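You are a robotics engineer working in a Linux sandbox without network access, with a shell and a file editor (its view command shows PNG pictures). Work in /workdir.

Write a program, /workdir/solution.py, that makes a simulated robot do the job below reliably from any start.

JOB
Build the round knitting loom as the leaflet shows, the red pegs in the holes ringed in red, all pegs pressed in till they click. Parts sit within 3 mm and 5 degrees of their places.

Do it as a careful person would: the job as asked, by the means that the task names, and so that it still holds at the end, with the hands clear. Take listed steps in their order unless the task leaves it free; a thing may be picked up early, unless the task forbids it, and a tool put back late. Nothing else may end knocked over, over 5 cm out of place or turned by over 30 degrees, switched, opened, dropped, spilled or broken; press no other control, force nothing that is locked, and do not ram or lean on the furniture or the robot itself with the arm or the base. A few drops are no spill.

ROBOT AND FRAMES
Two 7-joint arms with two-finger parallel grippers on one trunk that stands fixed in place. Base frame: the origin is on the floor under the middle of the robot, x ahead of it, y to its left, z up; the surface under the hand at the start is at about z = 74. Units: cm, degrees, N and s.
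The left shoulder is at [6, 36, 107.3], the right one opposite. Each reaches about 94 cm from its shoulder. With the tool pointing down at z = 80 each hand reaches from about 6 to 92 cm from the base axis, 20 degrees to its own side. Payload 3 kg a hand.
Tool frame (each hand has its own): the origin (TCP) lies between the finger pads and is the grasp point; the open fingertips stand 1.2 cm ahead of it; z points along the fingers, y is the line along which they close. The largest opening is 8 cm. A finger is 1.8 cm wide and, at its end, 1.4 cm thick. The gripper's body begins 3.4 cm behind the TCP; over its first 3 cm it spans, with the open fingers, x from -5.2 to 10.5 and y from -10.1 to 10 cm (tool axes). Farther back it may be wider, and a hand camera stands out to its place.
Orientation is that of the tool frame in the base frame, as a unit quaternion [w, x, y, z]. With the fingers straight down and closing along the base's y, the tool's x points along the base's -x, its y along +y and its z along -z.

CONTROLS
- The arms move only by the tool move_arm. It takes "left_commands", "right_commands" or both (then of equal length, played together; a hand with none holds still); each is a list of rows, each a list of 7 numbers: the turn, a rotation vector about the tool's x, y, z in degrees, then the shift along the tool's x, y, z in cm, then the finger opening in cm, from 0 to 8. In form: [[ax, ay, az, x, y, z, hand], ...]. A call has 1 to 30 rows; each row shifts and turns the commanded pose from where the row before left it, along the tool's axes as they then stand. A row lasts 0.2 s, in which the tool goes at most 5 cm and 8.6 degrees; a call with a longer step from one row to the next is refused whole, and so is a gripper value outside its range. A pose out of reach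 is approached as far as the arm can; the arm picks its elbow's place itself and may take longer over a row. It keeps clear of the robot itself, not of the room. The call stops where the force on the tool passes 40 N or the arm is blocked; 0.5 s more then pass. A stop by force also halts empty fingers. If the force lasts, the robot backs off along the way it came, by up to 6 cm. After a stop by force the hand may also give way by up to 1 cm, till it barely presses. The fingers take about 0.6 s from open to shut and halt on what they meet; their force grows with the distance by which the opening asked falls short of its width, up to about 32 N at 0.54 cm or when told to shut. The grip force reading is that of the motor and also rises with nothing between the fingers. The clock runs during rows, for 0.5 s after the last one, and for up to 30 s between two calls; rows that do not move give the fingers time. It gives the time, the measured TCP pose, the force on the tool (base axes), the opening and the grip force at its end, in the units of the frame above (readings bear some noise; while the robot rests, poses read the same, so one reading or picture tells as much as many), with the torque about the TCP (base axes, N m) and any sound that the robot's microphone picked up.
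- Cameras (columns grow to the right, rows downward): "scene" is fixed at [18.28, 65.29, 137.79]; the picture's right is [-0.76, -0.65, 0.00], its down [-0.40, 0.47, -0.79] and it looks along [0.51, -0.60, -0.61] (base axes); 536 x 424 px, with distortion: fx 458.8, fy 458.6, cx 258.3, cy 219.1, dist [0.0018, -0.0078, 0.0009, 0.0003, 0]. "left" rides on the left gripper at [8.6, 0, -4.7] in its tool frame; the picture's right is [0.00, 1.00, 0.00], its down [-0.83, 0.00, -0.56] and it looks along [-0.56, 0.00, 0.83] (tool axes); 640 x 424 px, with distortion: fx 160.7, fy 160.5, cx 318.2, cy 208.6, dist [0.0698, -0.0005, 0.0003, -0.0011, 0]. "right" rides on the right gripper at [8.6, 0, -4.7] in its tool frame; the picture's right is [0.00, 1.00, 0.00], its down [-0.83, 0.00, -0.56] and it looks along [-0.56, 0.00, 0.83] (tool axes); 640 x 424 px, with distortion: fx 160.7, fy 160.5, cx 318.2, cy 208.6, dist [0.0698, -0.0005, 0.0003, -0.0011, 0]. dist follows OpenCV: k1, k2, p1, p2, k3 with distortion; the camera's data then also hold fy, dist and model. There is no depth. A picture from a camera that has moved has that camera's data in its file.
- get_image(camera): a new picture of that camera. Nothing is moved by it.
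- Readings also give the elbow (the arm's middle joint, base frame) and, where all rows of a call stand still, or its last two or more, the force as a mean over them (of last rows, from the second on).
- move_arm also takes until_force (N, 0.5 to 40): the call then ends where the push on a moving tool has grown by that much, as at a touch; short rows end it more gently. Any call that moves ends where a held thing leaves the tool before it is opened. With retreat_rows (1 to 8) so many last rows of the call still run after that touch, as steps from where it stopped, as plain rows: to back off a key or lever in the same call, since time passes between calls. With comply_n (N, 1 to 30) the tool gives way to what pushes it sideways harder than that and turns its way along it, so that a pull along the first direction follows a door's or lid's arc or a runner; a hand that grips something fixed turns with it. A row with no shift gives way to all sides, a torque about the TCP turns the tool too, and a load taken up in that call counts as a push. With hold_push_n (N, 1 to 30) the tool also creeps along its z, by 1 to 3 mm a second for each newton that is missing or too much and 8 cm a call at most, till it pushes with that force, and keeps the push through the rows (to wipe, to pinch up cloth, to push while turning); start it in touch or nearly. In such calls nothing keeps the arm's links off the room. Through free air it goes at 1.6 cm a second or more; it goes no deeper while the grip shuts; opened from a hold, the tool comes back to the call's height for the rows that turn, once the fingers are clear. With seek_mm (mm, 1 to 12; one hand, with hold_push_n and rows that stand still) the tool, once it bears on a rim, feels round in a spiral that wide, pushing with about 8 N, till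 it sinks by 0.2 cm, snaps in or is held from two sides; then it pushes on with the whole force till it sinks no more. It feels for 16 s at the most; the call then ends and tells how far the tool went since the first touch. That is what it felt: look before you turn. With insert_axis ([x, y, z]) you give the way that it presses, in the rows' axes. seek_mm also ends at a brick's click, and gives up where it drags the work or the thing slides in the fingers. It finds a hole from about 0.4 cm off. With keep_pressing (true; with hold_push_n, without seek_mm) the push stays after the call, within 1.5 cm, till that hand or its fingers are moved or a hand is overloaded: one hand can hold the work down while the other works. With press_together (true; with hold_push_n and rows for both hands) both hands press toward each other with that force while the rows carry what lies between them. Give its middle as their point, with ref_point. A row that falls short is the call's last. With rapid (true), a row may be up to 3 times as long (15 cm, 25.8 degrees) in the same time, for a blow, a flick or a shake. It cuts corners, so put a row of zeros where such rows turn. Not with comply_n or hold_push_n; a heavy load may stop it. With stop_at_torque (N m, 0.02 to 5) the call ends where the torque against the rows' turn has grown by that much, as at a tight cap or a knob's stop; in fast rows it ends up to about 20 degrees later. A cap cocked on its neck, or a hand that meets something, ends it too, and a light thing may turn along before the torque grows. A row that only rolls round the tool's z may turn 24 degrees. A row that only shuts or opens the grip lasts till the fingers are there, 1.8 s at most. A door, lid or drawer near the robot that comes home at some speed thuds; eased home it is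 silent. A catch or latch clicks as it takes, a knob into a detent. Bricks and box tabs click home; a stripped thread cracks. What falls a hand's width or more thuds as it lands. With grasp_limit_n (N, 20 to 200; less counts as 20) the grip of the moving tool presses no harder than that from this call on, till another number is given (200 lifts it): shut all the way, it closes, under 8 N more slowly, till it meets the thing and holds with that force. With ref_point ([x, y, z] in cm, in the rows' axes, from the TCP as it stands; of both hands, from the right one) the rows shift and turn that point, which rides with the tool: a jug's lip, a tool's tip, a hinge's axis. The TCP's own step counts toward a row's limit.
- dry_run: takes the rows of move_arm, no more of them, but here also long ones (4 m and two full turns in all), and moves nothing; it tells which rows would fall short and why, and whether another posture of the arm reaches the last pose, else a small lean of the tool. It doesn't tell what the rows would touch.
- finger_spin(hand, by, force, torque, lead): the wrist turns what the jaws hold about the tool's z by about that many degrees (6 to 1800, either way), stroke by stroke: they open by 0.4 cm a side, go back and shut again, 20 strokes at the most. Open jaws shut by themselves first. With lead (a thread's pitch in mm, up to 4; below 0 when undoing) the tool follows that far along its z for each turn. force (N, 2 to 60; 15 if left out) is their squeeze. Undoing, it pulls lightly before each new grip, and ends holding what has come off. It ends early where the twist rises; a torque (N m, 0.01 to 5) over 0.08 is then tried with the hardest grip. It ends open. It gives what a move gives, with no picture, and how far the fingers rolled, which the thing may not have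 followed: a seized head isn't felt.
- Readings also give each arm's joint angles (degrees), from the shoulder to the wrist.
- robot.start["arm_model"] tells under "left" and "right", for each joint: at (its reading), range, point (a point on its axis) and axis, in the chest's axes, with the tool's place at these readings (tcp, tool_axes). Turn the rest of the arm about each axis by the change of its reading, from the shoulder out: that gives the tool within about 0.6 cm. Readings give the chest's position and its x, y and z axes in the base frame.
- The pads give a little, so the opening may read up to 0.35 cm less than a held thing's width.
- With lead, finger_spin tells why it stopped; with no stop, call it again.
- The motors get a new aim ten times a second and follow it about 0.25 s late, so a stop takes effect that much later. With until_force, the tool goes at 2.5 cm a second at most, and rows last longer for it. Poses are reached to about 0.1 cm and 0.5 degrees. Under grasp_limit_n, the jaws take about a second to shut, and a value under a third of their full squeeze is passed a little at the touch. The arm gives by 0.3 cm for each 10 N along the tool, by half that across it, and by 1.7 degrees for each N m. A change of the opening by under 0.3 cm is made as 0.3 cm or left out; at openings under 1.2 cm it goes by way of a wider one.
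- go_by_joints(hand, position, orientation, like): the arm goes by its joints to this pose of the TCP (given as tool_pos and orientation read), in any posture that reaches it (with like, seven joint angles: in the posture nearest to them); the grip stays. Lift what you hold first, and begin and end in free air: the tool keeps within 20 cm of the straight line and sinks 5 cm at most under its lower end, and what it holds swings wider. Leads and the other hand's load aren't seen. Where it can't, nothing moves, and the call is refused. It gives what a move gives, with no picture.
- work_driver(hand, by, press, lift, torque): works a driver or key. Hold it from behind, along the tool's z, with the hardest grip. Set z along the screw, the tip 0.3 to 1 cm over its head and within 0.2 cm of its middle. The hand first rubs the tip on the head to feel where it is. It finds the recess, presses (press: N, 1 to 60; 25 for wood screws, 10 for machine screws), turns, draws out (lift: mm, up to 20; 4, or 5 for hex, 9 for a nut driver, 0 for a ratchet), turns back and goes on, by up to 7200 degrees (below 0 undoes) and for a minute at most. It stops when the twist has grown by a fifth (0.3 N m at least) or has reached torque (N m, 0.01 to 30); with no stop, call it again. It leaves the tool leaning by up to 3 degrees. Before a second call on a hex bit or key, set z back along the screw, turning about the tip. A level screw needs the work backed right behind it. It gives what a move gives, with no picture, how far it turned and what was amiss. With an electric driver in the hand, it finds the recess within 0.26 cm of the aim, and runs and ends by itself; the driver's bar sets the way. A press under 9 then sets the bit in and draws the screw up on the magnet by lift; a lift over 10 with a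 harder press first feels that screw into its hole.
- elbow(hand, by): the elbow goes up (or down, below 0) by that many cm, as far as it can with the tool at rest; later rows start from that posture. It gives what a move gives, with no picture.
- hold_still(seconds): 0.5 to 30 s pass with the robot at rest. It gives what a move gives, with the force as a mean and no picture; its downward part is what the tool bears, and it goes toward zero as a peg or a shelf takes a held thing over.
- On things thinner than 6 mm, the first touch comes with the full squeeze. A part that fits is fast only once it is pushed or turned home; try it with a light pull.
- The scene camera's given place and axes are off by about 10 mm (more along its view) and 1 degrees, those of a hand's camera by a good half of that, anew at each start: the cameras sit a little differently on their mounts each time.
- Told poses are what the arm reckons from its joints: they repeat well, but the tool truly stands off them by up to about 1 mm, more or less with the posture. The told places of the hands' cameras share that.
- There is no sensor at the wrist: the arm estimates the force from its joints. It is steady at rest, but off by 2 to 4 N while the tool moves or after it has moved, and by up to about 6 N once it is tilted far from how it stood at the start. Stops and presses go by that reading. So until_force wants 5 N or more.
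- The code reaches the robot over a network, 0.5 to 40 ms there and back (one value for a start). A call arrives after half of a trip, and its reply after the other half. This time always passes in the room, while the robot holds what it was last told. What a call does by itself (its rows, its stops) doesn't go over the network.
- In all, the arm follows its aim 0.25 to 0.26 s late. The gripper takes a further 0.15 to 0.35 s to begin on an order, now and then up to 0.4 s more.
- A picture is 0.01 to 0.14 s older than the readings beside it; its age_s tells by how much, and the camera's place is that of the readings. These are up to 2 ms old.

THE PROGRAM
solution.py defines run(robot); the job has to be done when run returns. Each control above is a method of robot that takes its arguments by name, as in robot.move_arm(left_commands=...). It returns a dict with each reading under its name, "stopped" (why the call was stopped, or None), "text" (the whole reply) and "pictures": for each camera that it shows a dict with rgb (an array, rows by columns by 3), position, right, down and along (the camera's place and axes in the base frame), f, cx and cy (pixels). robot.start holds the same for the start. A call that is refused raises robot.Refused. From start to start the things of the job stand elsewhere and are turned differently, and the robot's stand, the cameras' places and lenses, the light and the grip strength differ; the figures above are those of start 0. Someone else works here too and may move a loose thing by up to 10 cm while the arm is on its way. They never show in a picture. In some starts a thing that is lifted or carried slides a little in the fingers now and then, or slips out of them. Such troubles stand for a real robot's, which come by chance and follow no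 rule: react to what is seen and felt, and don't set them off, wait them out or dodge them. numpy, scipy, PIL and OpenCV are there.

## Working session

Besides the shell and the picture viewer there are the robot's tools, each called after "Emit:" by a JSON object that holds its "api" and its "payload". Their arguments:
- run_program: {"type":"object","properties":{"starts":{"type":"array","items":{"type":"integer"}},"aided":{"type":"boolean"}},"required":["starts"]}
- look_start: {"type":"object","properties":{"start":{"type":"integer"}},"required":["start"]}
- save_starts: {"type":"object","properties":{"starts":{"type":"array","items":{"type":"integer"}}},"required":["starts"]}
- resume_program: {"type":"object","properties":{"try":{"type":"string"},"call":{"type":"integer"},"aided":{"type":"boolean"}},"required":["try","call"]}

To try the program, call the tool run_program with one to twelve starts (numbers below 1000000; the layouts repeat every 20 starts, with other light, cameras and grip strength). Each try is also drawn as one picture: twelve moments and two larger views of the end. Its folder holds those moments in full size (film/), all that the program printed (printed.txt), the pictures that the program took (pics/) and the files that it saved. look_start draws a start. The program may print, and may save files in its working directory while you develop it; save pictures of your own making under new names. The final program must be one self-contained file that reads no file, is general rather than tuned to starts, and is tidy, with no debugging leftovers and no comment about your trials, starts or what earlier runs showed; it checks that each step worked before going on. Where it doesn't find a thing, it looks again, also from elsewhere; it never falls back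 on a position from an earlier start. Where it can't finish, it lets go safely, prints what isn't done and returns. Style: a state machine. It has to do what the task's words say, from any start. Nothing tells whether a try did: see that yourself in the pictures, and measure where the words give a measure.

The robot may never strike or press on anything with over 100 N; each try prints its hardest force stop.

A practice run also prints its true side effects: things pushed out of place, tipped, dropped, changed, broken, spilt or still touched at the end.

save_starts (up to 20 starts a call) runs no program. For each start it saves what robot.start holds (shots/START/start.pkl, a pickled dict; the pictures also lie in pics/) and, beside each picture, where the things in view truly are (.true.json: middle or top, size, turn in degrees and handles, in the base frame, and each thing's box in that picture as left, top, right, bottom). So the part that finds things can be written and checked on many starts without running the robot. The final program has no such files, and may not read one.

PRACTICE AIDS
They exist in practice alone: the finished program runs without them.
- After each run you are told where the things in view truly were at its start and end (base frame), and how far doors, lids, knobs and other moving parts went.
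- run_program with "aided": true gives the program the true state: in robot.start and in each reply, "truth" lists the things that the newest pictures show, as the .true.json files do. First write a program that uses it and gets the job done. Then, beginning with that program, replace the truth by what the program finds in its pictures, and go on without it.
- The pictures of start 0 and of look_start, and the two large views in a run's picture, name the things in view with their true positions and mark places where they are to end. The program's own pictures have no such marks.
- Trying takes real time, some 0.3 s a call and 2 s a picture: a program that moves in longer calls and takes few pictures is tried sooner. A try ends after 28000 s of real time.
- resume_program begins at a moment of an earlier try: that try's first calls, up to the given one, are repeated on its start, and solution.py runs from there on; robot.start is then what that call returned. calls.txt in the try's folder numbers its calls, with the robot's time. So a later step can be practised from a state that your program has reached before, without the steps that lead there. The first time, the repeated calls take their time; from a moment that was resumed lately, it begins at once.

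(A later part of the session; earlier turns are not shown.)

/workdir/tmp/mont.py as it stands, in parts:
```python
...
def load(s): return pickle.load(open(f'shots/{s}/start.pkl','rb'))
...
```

View /workdir/tmp/leaf0.png

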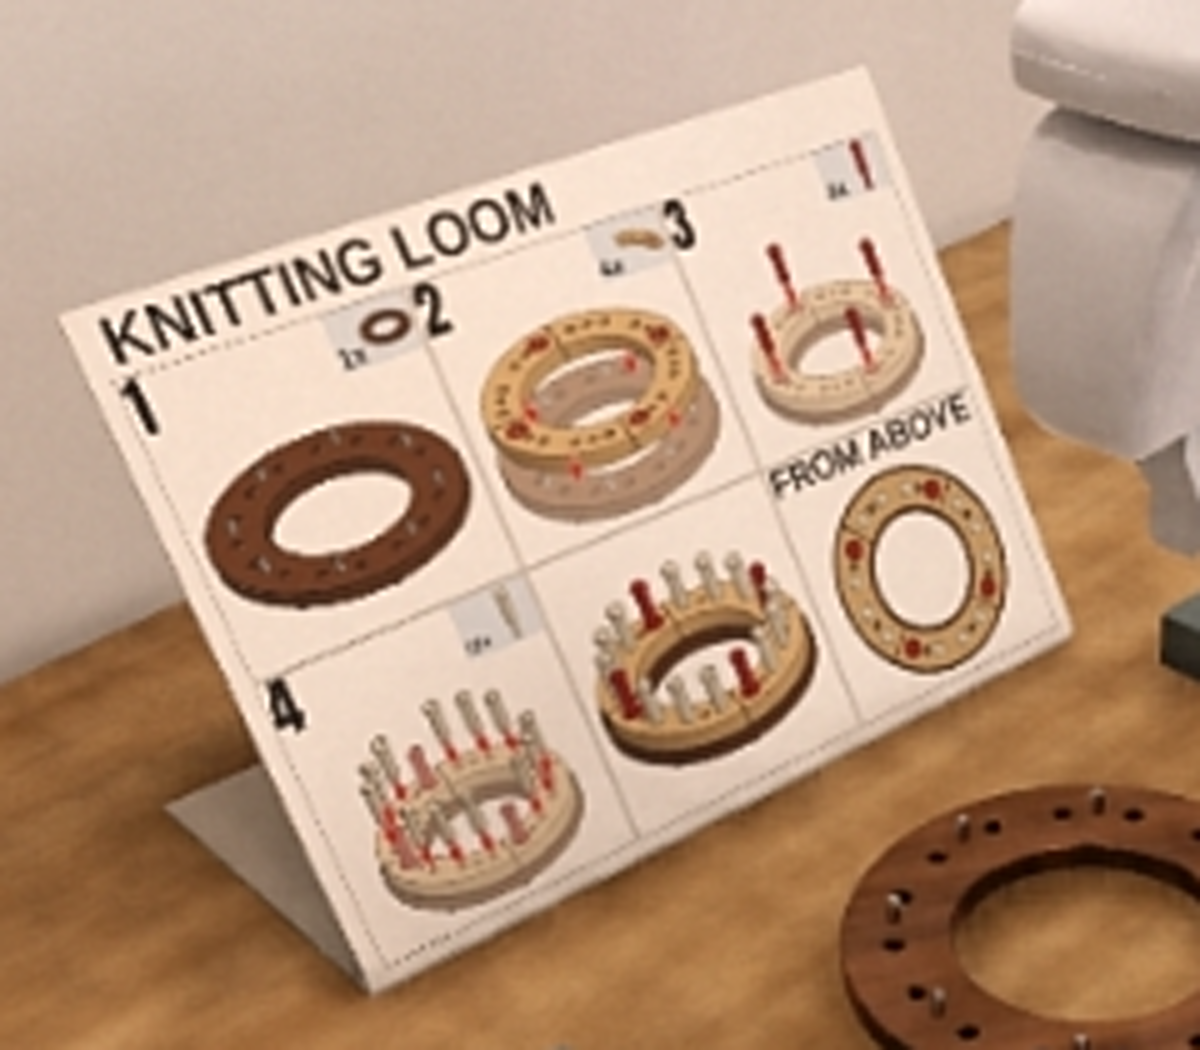

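View /workdir/tmp/s0.png

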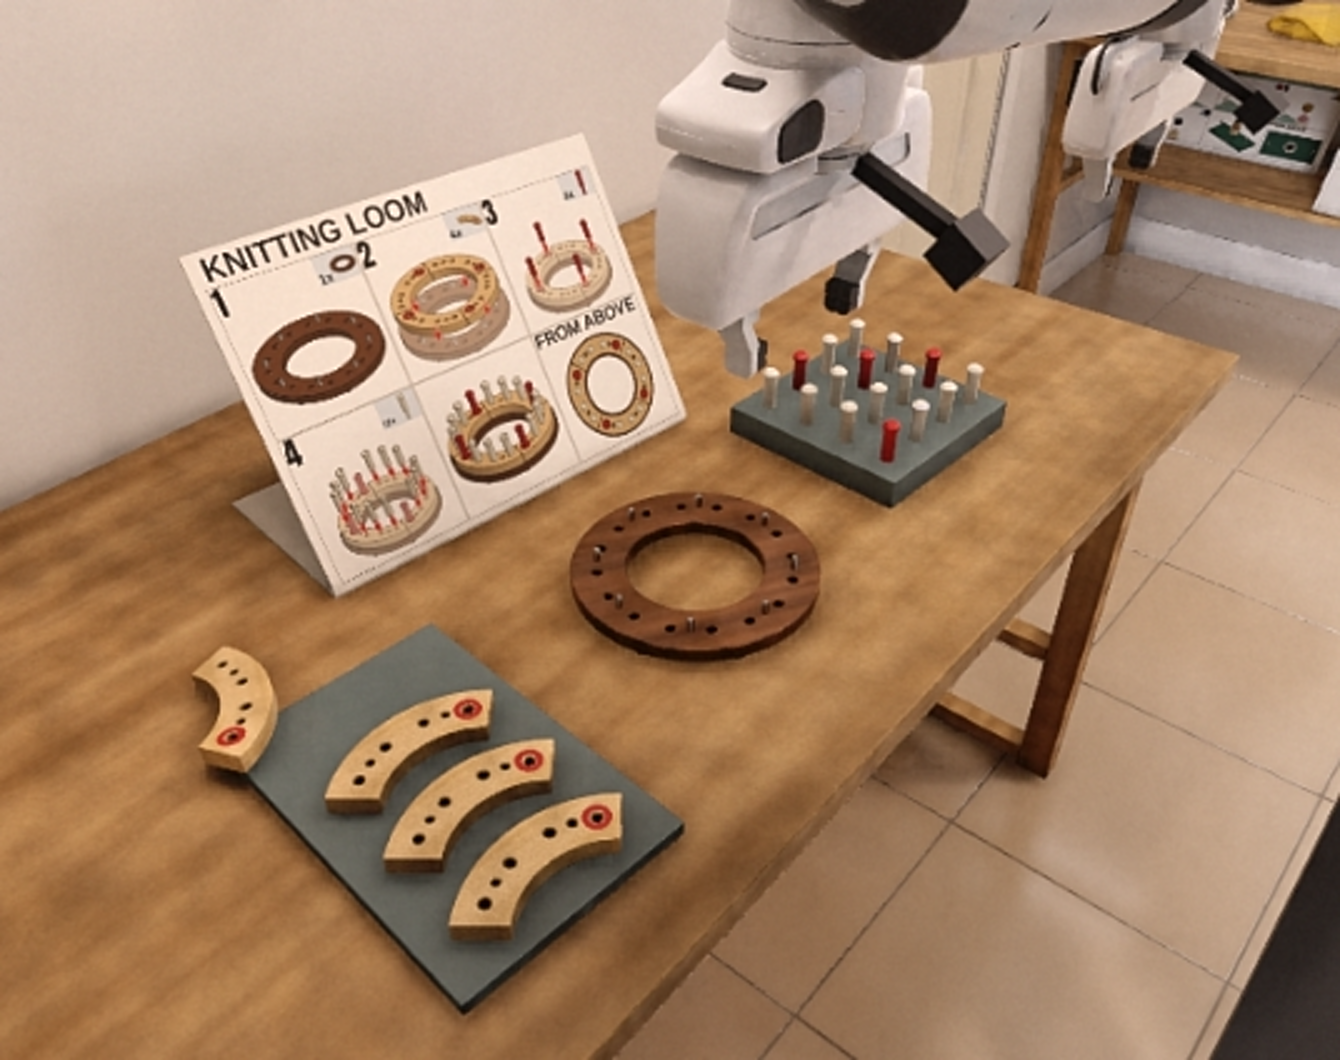

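View /workdir/tmp/m0.png

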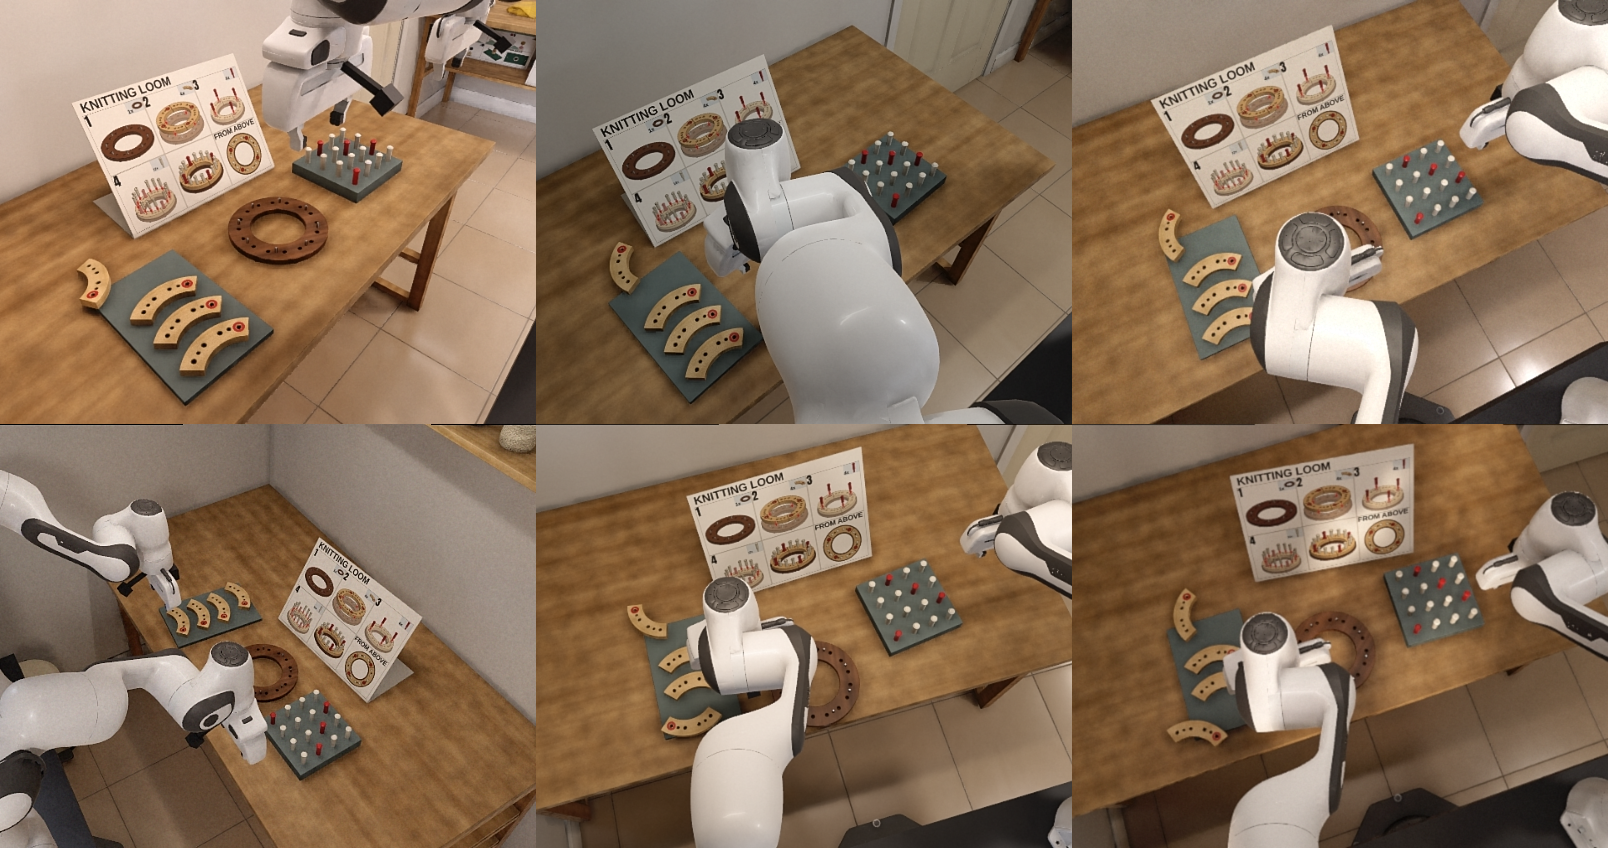

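View /workdir/tmp/m6.png

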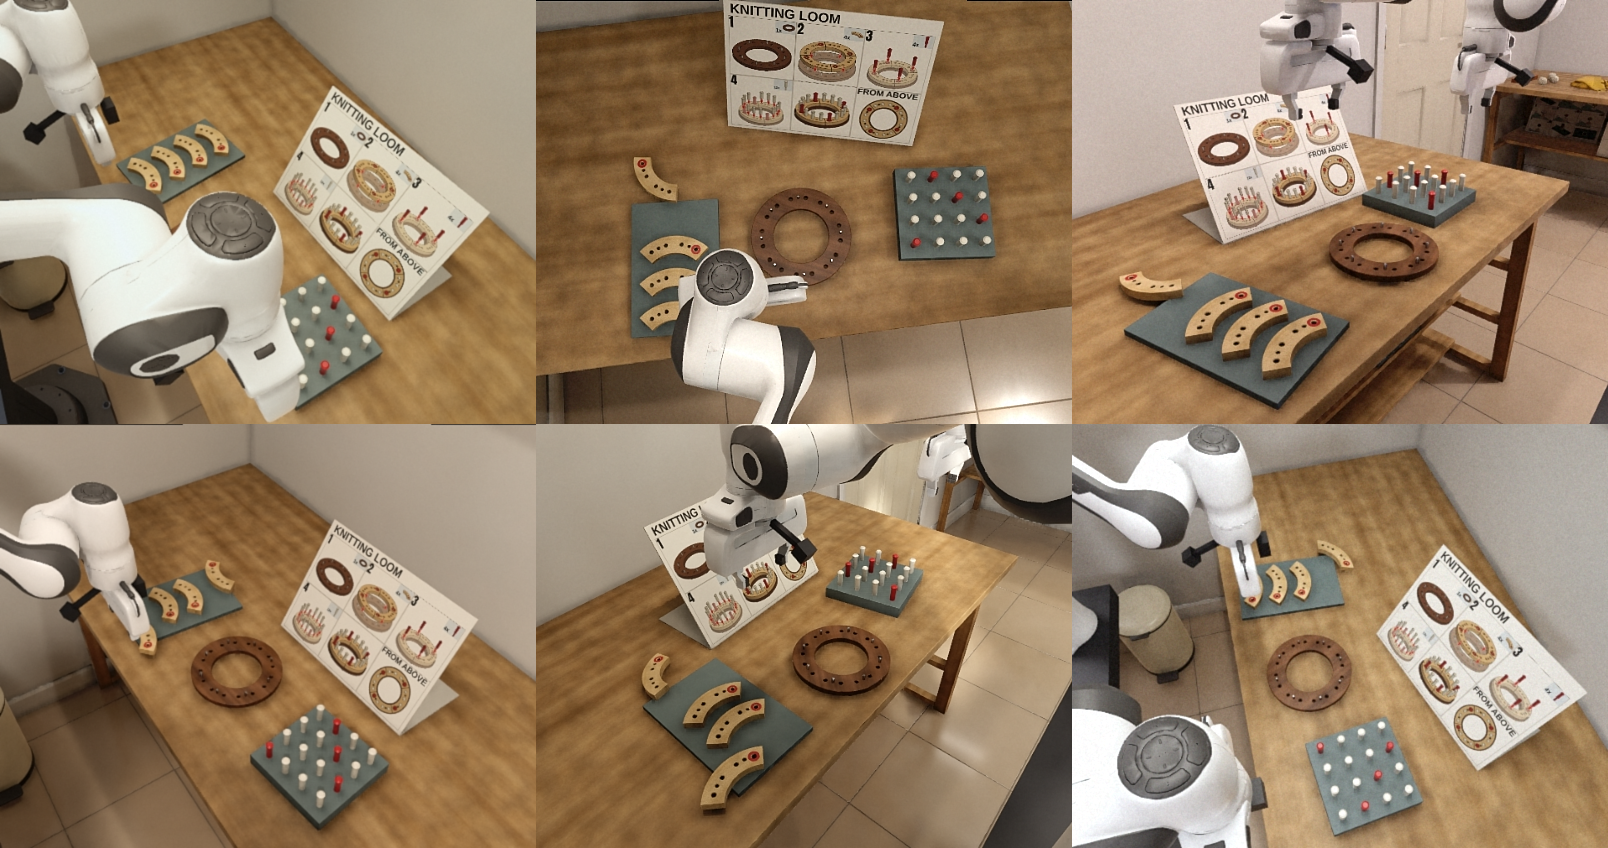

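View /workdir/tmp/m12.png

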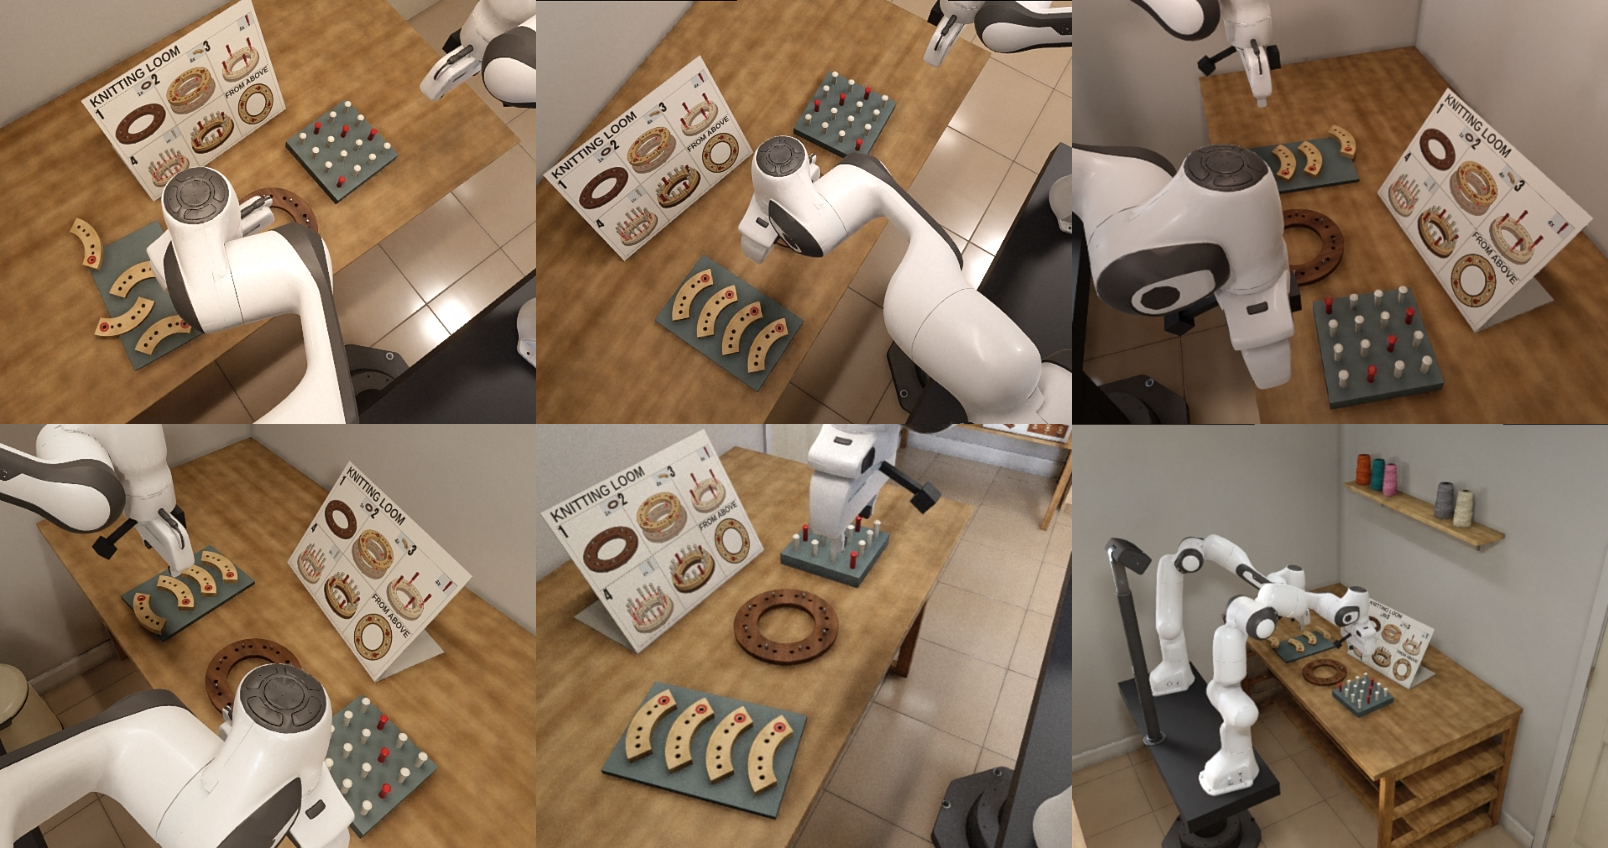

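```bash
cd /workdir; cat > tmp/tr.py <<'E'
import pickle, json, numpy as np
for s in range(20):
    d=pickle.load(open(f'shots/{s}/start.pkl','rb'))
    th={}
    for c in ('scene','left','right'):
        for t in json.load(open(f'shots/{s}/pics/000_{c}.true.json'))['things']:
            th[(t['name'],tuple(t['centre']))]=t
    print('==',s,'L',d['left_tool_pos'],d['left_orientation'],'R',d['right_tool_pos'], 'f',d['pictures']['left']['f'],d['pictures']['right']['f'],d['pictures']['left']['dist'][0], 'scene',d['pictures']['scene']['position'])
    pegs=[t for t in th.values() if t['name']=='loom peg']
    for t in th.values():
        if t['name']!='loom peg': print('  ',t['name'],t['centre'],t['size'],t['yaw'],t['tilt'],t['foot_top_z'])
    P=np.array([t['centre'] for t in pegs])
    print('   pegs',len(P),P.min(0),P.max(0),set(t['yaw'] for t in pegs),set(t['tilt'] for t in pegs),set(tuple(t['size']) for t in pegs))
E
python3 tmp/tr.py
```

```text
== 0 L [49.99, 17.3, 108.55] [0.0, 0.0, 1.0, 0.0] R [50.46, -30.95, 103.43] f 160.7 160.7 0.0698 scene [ 18.28  65.29 137.79]
   loom base ring [66.0, 5.8, 75.4] [21.6, 21.6, 2.9] -121.0 0 [74.0, 76.9]
   quarter rim [54.2, 36.6, 76.0] [14.6, 5.7, 1.6] -95.0 0 [75.2, 76.8]
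   quarter rim [61.2, 36.0, 76.0] [14.6, 5.7, 1.6] -95.0 0 [75.2, 76.8]
   quarter rim [68.2, 35.5, 76.0] [14.6, 5.7, 1.6] -95.0 0 [75.2, 76.8]
   quarter rim [82.0, 41.1, 75.7] [14.6, 5.7, 1.6] 153.0 8 [73.8, 77.5]
   pegs 11 [ 60.3 -27.3  77.9] [ 75.3 -16.8  77.9] {-93.0} {0} {(1.6, 1.6, 6.5)}
== 1 L [55.73, 15.01, 99.89] [0.0, -0.001, 1.0, 0.0] R [30.33, -70.17, 100.38] f 160.7 160.7 0.0698 scene [ 16.57  40.01 172.68]
   loom base ring [70.8, -6.3, 75.4] [21.6, 21.6, 2.9] 178.0 0 [74.0, 76.9]
   quarter rim [55.5, 29.3, 76.0] [14.6, 5.7, 1.6] -84.0 0 [75.2, 76.8]
   quarter rim [62.5, 30.0, 76.0] [14.6, 5.7, 1.6] -84.0 0 [75.2, 76.8]
   quarter rim [69.4, 30.7, 76.0] [14.6, 5.7, 1.6] -84.0 0 [75.2, 76.8]
   quarter rim [84.9, 34.6, 75.5] [14.6, 5.7, 1.6] -18.0 6 [73.9, 77.1]
   pegs 11 [ 59.  -33.6  77.9] [ 74.  -23.1  77.9] {-86.0} {0} {(1.6, 1.6, 6.5)}
== 2 L [47.93, 7.46, 102.72] [0.0, 0.0, 1.0, 0.0] R [60.15, -35.05, 105.28] f 160.7 160.7 0.0698 scene [ 35.04  11.11 172.73]
   loom base ring [61.5, -2.0, 75.4] [21.6, 21.6, 2.9] -5.0 0 [74.0, 76.9]
   quarter rim [55.0, 26.5, 76.0] [14.6, 5.7, 1.6] -90.0 0 [75.2, 76.8]
   quarter rim [62.0, 26.5, 76.0] [14.6, 5.7, 1.6] -90.0 0 [75.2, 76.8]
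   quarter rim [69.0, 26.5, 76.0] [14.6, 5.7, 1.6] -90.0 0 [75.2, 76.8]
   quarter rim [81.0, 32.9, 75.9] [14.6, 5.7, 1.6] -10.0 9 [73.9, 77.8]
   pegs 11 [ 58.8 -31.4  77.9] [ 73.4 -21.5  77.9] {-89.0} {0} {(1.6, 1.6, 6.5)}
== 3 L [56.84, 19.87, 102.94] [0.001, 0.001, 1.0, 0.0] R [52.14, -28.46, 101.61] f 160.7 160.7 0.0698 scene [ 22.35 -90.47 209.83]
   loom base ring [77.9, 2.4, 75.4] [21.6, 21.6, 2.9] -12.0 0 [74.0, 76.9]
   quarter rim [65.7, 33.4, 76.0] [14.6, 5.7, 1.6] -96.0 0 [75.2, 76.8]
   quarter rim [72.7, 32.7, 76.0] [14.6, 5.7, 1.6] -96.0 0 [75.2, 76.8]
   quarter rim [79.7, 32.0, 76.0] [14.6, 5.7, 1.6] -96.0 0 [75.2, 76.8]
   quarter rim [87.8, 33.7, 76.0] [14.6, 5.7, 1.6] -90.0 0 [75.2, 76.8]
   pegs 11 [ 70.3 -25.4  77.9] [ 84.9 -15.5  77.9] {-89.0} {0} {(1.6, 1.6, 6.5)}
== 4 L [56.14, 27.87, 102.33] [0.0, 0.0, 1.0, 0.0] R [63.26, -28.85, 106.42] f 160.7 160.7 0.0698 scene [ 16.27  27.52 210.09]
   loom base ring [54.6, 13.0, 75.4] [21.6, 21.6, 2.9] -9.0 0 [74.0, 76.9]
   quarter rim [52.8, 43.9, 76.0] [14.6, 5.7, 1.6] 89.0 0 [75.2, 76.8]
   quarter rim [62.0, 41.5, 76.0] [14.6, 5.7, 1.6] -90.0 0 [75.2, 76.8]
   quarter rim [69.0, 41.5, 76.0] [14.6, 5.7, 1.6] -90.0 0 [75.2, 76.8]
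   quarter rim [81.4, 49.5, 75.8] [14.6, 5.7, 1.6] 35.0 10 [73.7, 77.8]
   pegs 11 [ 59.4 -18.7  77.9] [75.  -7.3 77.9] {-82.0} {0} {(1.6, 1.6, 6.5)}
== 5 L [53.15, 23.99, 103.65] [0.0, 0.0, 1.0, 0.0] R [57.37, -28.55, 103.17] f 160.7 160.7 0.0698 scene [ 27.29  23.35 213.27]
   loom base ring [61.0, 10.6, 75.4] [21.6, 21.6, 2.9] -49.0 0 [74.0, 76.9]
   quarter rim [52.5, 47.2, 76.0] [14.6, 5.7, 1.6] -114.0 0 [75.2, 76.8]
   quarter rim [62.0, 38.8, 76.0] [14.6, 5.7, 1.6] -91.0 0 [75.2, 76.8]
   quarter rim [69.0, 38.8, 76.0] [14.6, 5.7, 1.6] -91.0 0 [75.2, 76.8]
   quarter rim [82.1, 42.4, 75.7] [14.6, 5.7, 1.6] -13.0 8 [73.9, 77.5]
   pegs 11 [ 58.7 -20.8  77.9] [ 73.5 -10.7  77.9] {-92.0} {0} {(1.6, 1.6, 6.5)}
== 6 L [50.46, 11.47, 100.8] [0.0, 0.0, 1.0, 0.0] R [55.34, -39.28, 104.32] f 160.7 160.7 0.0698 scene [ 48.45 -57.32 159.8 ]
   loom base ring [62.2, -6.0, 75.4] [21.6, 21.6, 2.9] -117.0 0 [74.0, 76.9]
   quarter rim [59.4, 22.8, 76.0] [14.6, 5.7, 1.6] -80.0 0 [75.2, 76.8]
   quarter rim [66.3, 24.0, 76.0] [14.6, 5.7, 1.6] -80.0 0 [75.2, 76.8]
   quarter rim [73.2, 25.3, 76.0] [14.6, 5.7, 1.6] -80.0 0 [75.2, 76.8]
   quarter rim [80.1, 26.5, 76.0] [14.6, 5.7, 1.6] -80.0 0 [75.2, 76.8]
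   pegs 11 [ 65.5 -36.4  77.9] [ 80.2 -26.4  77.9] {-88.0} {0} {(1.6, 1.6, 6.5)}
== 7 L [60.6, 18.07, 100.04] [0.0, -0.001, 1.0, 0.0] R [34.18, -67.12, 98.28] f 160.7 160.7 0.0698 scene [ 50.08  10.1  197.73]
   loom base ring [75.5, 6.6, 75.4] [21.6, 21.6, 2.9] -116.0 0 [74.0, 76.9]
   quarter rim [62.0, 34.8, 76.0] [14.6, 5.7, 1.6] -94.0 0 [75.2, 76.8]
   quarter rim [69.0, 34.4, 76.0] [14.6, 5.7, 1.6] -94.0 0 [75.2, 76.8]
   quarter rim [75.9, 33.9, 76.0] [14.6, 5.7, 1.6] -94.0 0 [75.2, 76.8]
   quarter rim [92.1, 37.2, 75.4] [14.6, 5.7, 1.6] 37.0 7 [73.8, 77.1]
   pegs 11 [ 69.1 -27.6  77.9] [ 84.4 -16.6  77.9] {-96.0} {0} {(1.6, 1.6, 6.5)}
== 8 L [66.68, 11.41, 104.08] [0.0, 0.0, 1.0, 0.0] R [56.84, -29.03, 99.09] f 160.7 160.7 0.0698 scene [ 12.86  69.62 121.35]
   loom base ring [59.2, 0.5, 75.4] [21.6, 21.6, 2.9] -75.0 0 [74.0, 76.9]
   quarter rim [52.1, 32.6, 76.0] [14.6, 5.7, 1.6] -79.0 0 [75.2, 76.8]
   quarter rim [59.0, 33.9, 76.0] [14.6, 5.7, 1.6] -79.0 0 [75.2, 76.8]
   quarter rim [65.9, 35.2, 76.0] [14.6, 5.7, 1.6] -79.0 0 [75.2, 76.8]
   quarter rim [81.9, 37.9, 75.5] [14.6, 5.7, 1.6] 16.0 6 [74.0, 77.0]
   pegs 11 [ 59.9 -28.2  77.9] [ 74.3 -18.5  77.9] {-90.0} {0} {(1.6, 1.6, 6.5)}
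== 9 L [54.07, 16.11, 99.57] [0.0, 0.0, 1.0, 0.0] R [35.87, -65.5, 102.3] f 160.7 160.7 0.0698 scene [ 30.24 -67.07 177.23]
   loom base ring [76.4, 11.0, 75.4] [21.6, 21.6, 2.9] -86.0 0 [74.0, 76.9]
   quarter rim [62.8, 33.2, 76.0] [14.6, 5.7, 1.6] -94.0 0 [75.2, 76.8]
   quarter rim [72.4, 40.0, 76.0] [14.6, 5.7, 1.6] -94.0 0 [75.2, 76.8]
   quarter rim [79.4, 39.4, 76.0] [14.6, 5.7, 1.6] -94.0 0 [75.2, 76.8]
   quarter rim [90.0, 42.2, 76.0] [14.6, 5.7, 1.6] 84.0 0 [75.2, 76.8]
   pegs 11 [ 68.6 -23.4  77.9] [ 84.1 -12.   77.9] {-83.0} {0} {(1.6, 1.6, 6.5)}
== 10 L [64.26, 20.64, 102.54] [0.0, -0.001, 1.0, 0.0] R [55.27, -26.63, 104.88] f 160.7 160.7 0.0698 scene [ 16.64  66.08 142.92]
   loom base ring [57.3, 5.3, 75.4] [21.6, 21.6, 2.9] 137.0 0 [74.0, 76.9]
   quarter rim [53.4, 41.7, 76.0] [14.6, 5.7, 1.6] -89.0 0 [75.2, 76.8]
   quarter rim [61.3, 33.3, 76.0] [14.6, 5.7, 1.6] -92.0 0 [75.2, 76.8]
   quarter rim [68.3, 33.1, 76.0] [14.6, 5.7, 1.6] -92.0 0 [75.2, 76.8]
   quarter rim [84.1, 35.3, 75.5] [14.6, 5.7, 1.6] -38.0 8 [73.7, 77.2]
   pegs 11 [ 58.9 -27.7  77.9] [ 74.9 -15.4  77.9] {-79.0} {0} {(1.6, 1.6, 6.5)}
== 11 L [57.2, 15.01, 105.19] [0.0, 0.0, 1.0, 0.0] R [48.33, -29.73, 106.58] f 160.7 160.7 0.0698 scene [ 59.08 -42.96 167.02]
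   loom base ring [66.3, 5.1, 75.4] [21.6, 21.6, 2.9] 28.0 0 [74.0, 76.9]
   quarter rim [56.9, 35.0, 76.0] [14.6, 5.7, 1.6] -95.0 0 [75.2, 76.8]
   quarter rim [63.9, 34.4, 76.0] [14.6, 5.7, 1.6] -95.0 0 [75.2, 76.8]
   quarter rim [70.9, 33.9, 76.0] [14.6, 5.7, 1.6] -95.0 0 [75.2, 76.8]
   quarter rim [83.1, 41.2, 75.9] [14.6, 5.7, 1.6] -56.0 14 [73.4, 78.3]
   pegs 11 [ 63.8 -25.7  77.9] [ 78.8 -15.2  77.9] {-86.0} {0} {(1.6, 1.6, 6.5)}
== 12 L [55.92, 17.86, 105.4] [0.0, 0.0, 1.0, 0.0] R [57.71, -35.99, 107.02] f 160.7 160.7 0.0698 scene [ 39.17  22.29 177.23]
   loom base ring [60.3, 2.4, 75.4] [21.6, 21.6, 2.9] 1.0 0 [74.0, 76.9]
   quarter rim [54.5, 35.7, 76.0] [14.6, 5.7, 1.6] -96.0 0 [75.2, 76.8]
   quarter rim [62.1, 41.3, 76.0] [14.6, 5.7, 1.6] 85.0 0 [75.2, 76.8]
   quarter rim [68.4, 34.3, 76.0] [14.6, 5.7, 1.6] -96.0 0 [75.2, 76.8]
   quarter rim [82.3, 40.0, 75.7] [14.6, 5.7, 1.6] 174.0 7 [74.0, 77.4]
   pegs 11 [ 60.  -26.6  77.9] [ 74.8 -16.3  77.9] {-87.0} {0} {(1.6, 1.6, 6.5)}
== 13 L [58.52, 18.17, 106.69] [0.0, 0.0, 1.0, 0.0] R [50.96, -32.9, 108.67] f 160.7 160.7 0.0698 scene [ 38.55  47.   205.2 ]
   loom base ring [64.4, 3.5, 75.4] [21.6, 21.6, 2.9] -27.0 0 [74.0, 76.9]
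   quarter rim [52.1, 36.0, 76.0] [14.6, 5.7, 1.6] -91.0 0 [75.2, 76.8]
   quarter rim [59.1, 35.9, 76.0] [14.6, 5.7, 1.6] -91.0 0 [75.2, 76.8]
   quarter rim [66.1, 35.8, 76.0] [14.6, 5.7, 1.6] -91.0 0 [75.2, 76.8]
   quarter rim [73.1, 35.7, 76.0] [14.6, 5.7, 1.6] -91.0 0 [75.2, 76.8]
   pegs 11 [ 59.5 -27.   77.9] [ 74.5 -16.5  77.9] {-87.0} {0} {(1.6, 1.6, 6.5)}
== 14 L [61.58, 27.13, 102.15] [0.0, 0.0, 1.0, 0.0] R [52.45, -27.0, 99.05] f 160.7 160.7 0.0698 scene [ 53.26 -57.43 151.39]
   loom base ring [63.1, 5.2, 75.4] [21.6, 21.6, 2.9] 8.0 0 [74.0, 76.9]
   quarter rim [57.8, 28.5, 76.0] [14.6, 5.7, 1.6] -83.0 0 [75.2, 76.8]
   quarter rim [66.7, 32.6, 76.0] [14.6, 5.7, 1.6] -94.0 0 [75.2, 76.8]
   quarter rim [73.7, 32.2, 76.0] [14.6, 5.7, 1.6] -94.0 0 [75.2, 76.8]
   quarter rim [84.3, 37.2, 76.0] [14.6, 5.7, 1.6] -85.0 0 [75.2, 76.8]
   pegs 11 [ 64.  -25.6  77.9] [ 79.4 -14.4  77.9] {-96.0} {0} {(1.6, 1.6, 6.5)}
== 15 L [59.63, 21.45, 103.02] [0.0, 0.0, 1.0, 0.001] R [49.05, -25.95, 100.19] f 160.7 160.7 0.0698 scene [ 36.56 -38.33 158.36]
   loom base ring [67.5, 4.0, 75.4] [21.6, 21.6, 2.9] -87.0 0 [74.0, 76.9]
   quarter rim [57.7, 34.2, 76.0] [14.6, 5.7, 1.6] 85.0 0 [75.2, 76.8]
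   quarter rim [66.9, 36.0, 76.0] [14.6, 5.7, 1.6] -86.0 0 [75.2, 76.8]
   quarter rim [73.9, 36.5, 76.0] [14.6, 5.7, 1.6] -86.0 0 [75.2, 76.8]
   quarter rim [80.8, 37.1, 76.0] [14.6, 5.7, 1.6] -86.0 0 [75.2, 76.8]
   pegs 11 [ 65.4 -26.3  77.9] [ 79.9 -16.6  77.9] {-90.0} {0} {(1.6, 1.6, 6.5)}
== 16 L [50.6, 25.04, 107.18] [-0.001, -0.001, 1.0, -0.001] R [61.35, -22.62, 102.27] f 160.7 160.7 0.0698 scene [ 29.75  80.11 144.96]
   loom base ring [65.6, 18.0, 75.4] [21.6, 21.6, 2.9] -64.0 0 [74.0, 76.9]
   quarter rim [52.8, 46.4, 76.0] [14.6, 5.7, 1.6] -77.0 0 [75.2, 76.8]
   quarter rim [59.7, 48.0, 76.0] [14.6, 5.7, 1.6] -77.0 0 [75.2, 76.8]
   quarter rim [66.5, 49.7, 76.0] [14.6, 5.7, 1.6] -77.0 0 [75.2, 76.8]
   quarter rim [73.3, 51.3, 76.0] [14.6, 5.7, 1.6] -77.0 0 [75.2, 76.8]
   pegs 11 [ 60.6 -13.2  77.9] [75.1 -3.4 77.9] {-89.0} {0} {(1.6, 1.6, 6.5)}
== 17 L [60.13, 16.37, 98.61] [-0.001, -0.001, 1.0, 0.0] R [62.56, -30.8, 106.87] f 160.7 160.7 0.0698 scene [ -48.24 -196.43  231.65]
   loom base ring [67.7, 4.4, 75.4] [21.6, 21.6, 2.9] 90.0 0 [74.0, 76.9]
   quarter rim [58.4, 41.3, 76.0] [14.6, 5.7, 1.6] -97.0 9 [73.9, 78.0]
   quarter rim [67.0, 31.5, 76.0] [14.6, 5.7, 1.6] -90.0 0 [75.2, 76.8]
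   quarter rim [76.6, 34.2, 76.0] [14.6, 5.7, 1.6] -99.0 0 [75.2, 76.8]
   quarter rim [85.5, 36.0, 75.8] [14.6, 5.7, 1.6] -91.0 24 [73.9, 77.7]
   pegs 11 [ 64.3 -25.   77.9] [ 79.2 -14.6  77.9] {-87.0} {0} {(1.6, 1.6, 6.5)}
== 18 L [63.57, 19.48, 108.18] [0.0, -0.001, 1.0, -0.001] R [58.26, -24.11, 102.24] f 160.7 160.7 0.0698 scene [ 30.35  72.5  147.94]
   loom base ring [64.8, 11.5, 75.4] [21.6, 21.6, 2.9] -142.0 0 [74.0, 76.9]
   quarter rim [58.6, 41.2, 76.0] [14.6, 5.7, 1.6] -97.0 0 [75.2, 76.8]
   quarter rim [65.6, 40.4, 76.0] [14.6, 5.7, 1.6] -97.0 0 [75.2, 76.8]
   quarter rim [72.5, 39.6, 76.0] [14.6, 5.7, 1.6] -97.0 0 [75.2, 76.8]
   quarter rim [87.7, 43.3, 75.3] [14.6, 5.7, 1.6] -82.0 10 [73.7, 77.0]
   pegs 11 [ 64.  -20.2  77.9] [78.9 -9.7 77.9] {-86.0} {0} {(1.6, 1.6, 6.5)}
== 19 L [63.93, 17.0, 99.85] [-0.001, 0.0, 1.0, 0.0] R [49.14, -30.05, 108.6] f 160.7 160.7 0.0698 scene [ 42.81  65.15 141.34]
   loom base ring [66.5, 2.0, 75.4] [21.6, 21.6, 2.9] -175.0 0 [74.0, 76.9]
   quarter rim [56.8, 28.4, 76.0] [14.6, 5.7, 1.6] -90.0 0 [75.2, 76.8]
   quarter rim [63.8, 28.5, 76.0] [14.6, 5.7, 1.6] -90.0 0 [75.2, 76.8]
   quarter rim [70.8, 28.5, 76.0] [14.6, 5.7, 1.6] -90.0 0 [75.2, 76.8]
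   quarter rim [83.7, 29.4, 75.7] [14.6, 5.7, 1.6] -25.0 8 [73.8, 77.7]
   pegs 11 [ 60.3 -29.9  77.9] [ 74.7 -20.3  77.9] {-90.0} {0} {(1.6, 1.6, 6.5)}
```

```bash
cd /workdir; cat > tmp/mont2.py <<'E'
import pickle, numpy as np, cv2
def load(s): return pickle.load(open(f'shots/{s}/start.pkl','rb'))['pictures']
ims=[load(s)['left']['rgb'][60:330] for s in range(20)]
m=np.vstack([np.hstack(ims[k:k+3]) for k in range(0,15,3)])
cv2.imwrite('tmp/ml.png',m[:,:,::-1])
E
python3 tmp/mont2.py
mkdir -p dev; cat > dev/base.py <<'E'
import math, pickle, time
import numpy as np, cv2
from scipy.spatial.transform import Rotation as Rot

def quat_R(q):
    return Rot.from_quat([q[1], q[2], q[3], q[0]]).as_matrix()
def Rz(a):
    return Rot.from_euler('z', a, degrees=True).as_matrix()
DOWN = np.diag([-1., 1., -1.])
def down(yaw=0, pitch=0, roll=0):
    return Rz(yaw) @ DOWN @ Rot.from_euler('y', pitch, degrees=True).as_matrix() @ Rot.from_euler('x', roll, degrees=True).as_matrix()

class Bot:
    def __init__(s, robot):
        s.r = robot; s.last = robot.start; s.log = []
        s.gap = {h: robot.start[h + '_finger_gap'] for h in ('left', 'right')}
    def pose(s, h):
        return np.array(s.last[h + '_tool_pos'], float), quat_R(s.last[h + '_orientation'])
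    def rows(s, h, p, R, gap, step=4.0, turn=8.0):
        p0, R0 = s.pose(h)
        if R is None: R = R0
        rv = Rot.from_matrix(R0.T @ R).as_rotvec(degrees=True)
        d = np.asarray(p, float) - p0
        n = max(1, math.ceil(np.linalg.norm(d) / step), math.ceil(np.linalg.norm(rv) / turn))
        out = []; Rk = R0
        for k in range(n):
            out.append([*map(float, rv / n), *map(float, Rk.T @ d / n), float(gap)])
            Rk = Rk @ Rot.from_rotvec(rv / n, degrees=True).as_matrix()
        return out
    def send(s, h, rows, **kw):
        t = time.time()
        s.last = s.r.move_arm(**{h + '_commands': rows}, **kw)
        return s.last
    def go(s, h, p, R=None, gap=None, step=4.0, turn=8.0, rest=0, **kw):
        if gap is not None: s.gap[h] = gap
        rows = s.rows(h, p, R, s.gap[h], step, turn) + [[0] * 6 + [s.gap[h]]] * rest
        for k in range(0, len(rows), 30):
            r = s.send(h, rows[k:k + 30], **kw)
            if r['stopped']: break
        p1, R1 = s.pose(h)
        print(h, 't', r['t'], 'to', np.round(p, 2), 'err', np.round(p1 - p, 2), np.round(Rot.from_matrix(R1 @ R.T).as_rotvec(degrees=True), 2) if R is not None else '', 'F', r[h + '_ft_force'], 'gap', r[h + '_finger_gap'], r[h + '_grasp_force'], r['stopped'], list(r.get('pictures', {})))
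        return r
    def grip(s, h, gap, **kw):
        s.gap[h] = gap
        r = s.send(h, [[0] * 6 + [gap]], **kw)
        print(h, 'grip', r['t'], r[h + '_finger_gap'], r[h + '_grasp_force'], r[h + '_ft_force'], r[h + '_tool_pos'])
        return r
    def shot(s, c, tag=''):
        r = s.r.get_image(camera=c)
        e = dict(tag=tag, cam=c, pic=r['pictures'][c], last={k: v for k, v in s.last.items() if k not in ('pictures', 'truth')}, truth=r.get('truth'))
        s.log.append(e)
        return r
    def save(s):
        pickle.dump(s.log, open('log.pkl', 'wb'))
E
cat > dev/exp1.py <<'E'
def run(robot):
    b = Bot(robot)
    T = robot.start['truth']
    print(type(T), T if not isinstance(T, list) else T[:2])
    ring = np.array([66.0, 5.8, 75.6])
    r = b.shot('left', 'start'); print(r.keys(), r['text'])
    r = b.go('left', [66, 5.8, 92], down(0, -20)); print(r.keys(), r['text'])
    b.shot('left', 'ring')
    b.go('left', [70, 5.8, 86], down(0, 0)); b.shot('left', 'ring')
    b.go('left', [70, 5.8, 81], down(0, 0)); b.shot('left', 'ring')
    b.go('left', [66, 9, 83], down(80, 0)); b.shot('left', 'ring')
    b.go('left', [66, 2, 83], down(-80, 0)); b.shot('left', 'ring')
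    b.go('left', [70, 5.8, 86], down(0, 30)); b.shot('left', 'ring')
    b.go('left', [72, 5.8, 98], down(0, 0)); b.shot('left', 'leaf')
    b.go('left', [66, 36, 90], down(0, 0)); b.shot('left', 'rims')
    b.go('left', [60, 36, 81], down(0, 0)); b.shot('left', 'rims')
    b.go('left', [61, 38, 80], down(90, 0)); b.shot('left', 'rims')
    b.go('left', [55, 36, 100], down(0, 0))
    b.go('right', [70, -24, 92], down(0, 0)); b.shot('right', 'pegs')
    b.go('right', [60.9, -16.8, 86], down(-3, 0), gap=3.5); b.shot('right', 'pegs')
    b.go('right', [60.9, -16.8, 80.3], down(-3, 0), step=2); b.shot('right', 'pegs')
    b.grip('right', 0); b.shot('right', 'held')
    b.go('right', [60.9, -16.8, 90], down(-3, 0), step=2); b.shot('right', 'held')
    b.shot('scene')
    b.go('right', [56, 8, 92], down(0, 0)); b.shot('right', 'held'); b.shot('scene'); b.shot('left')
    b.go('right', [30, 30, 115], down(0, 0)) if False else None
    b.save()
E
cat dev/base.py dev/exp1.py > solution.py
```

```text
(no output)
```

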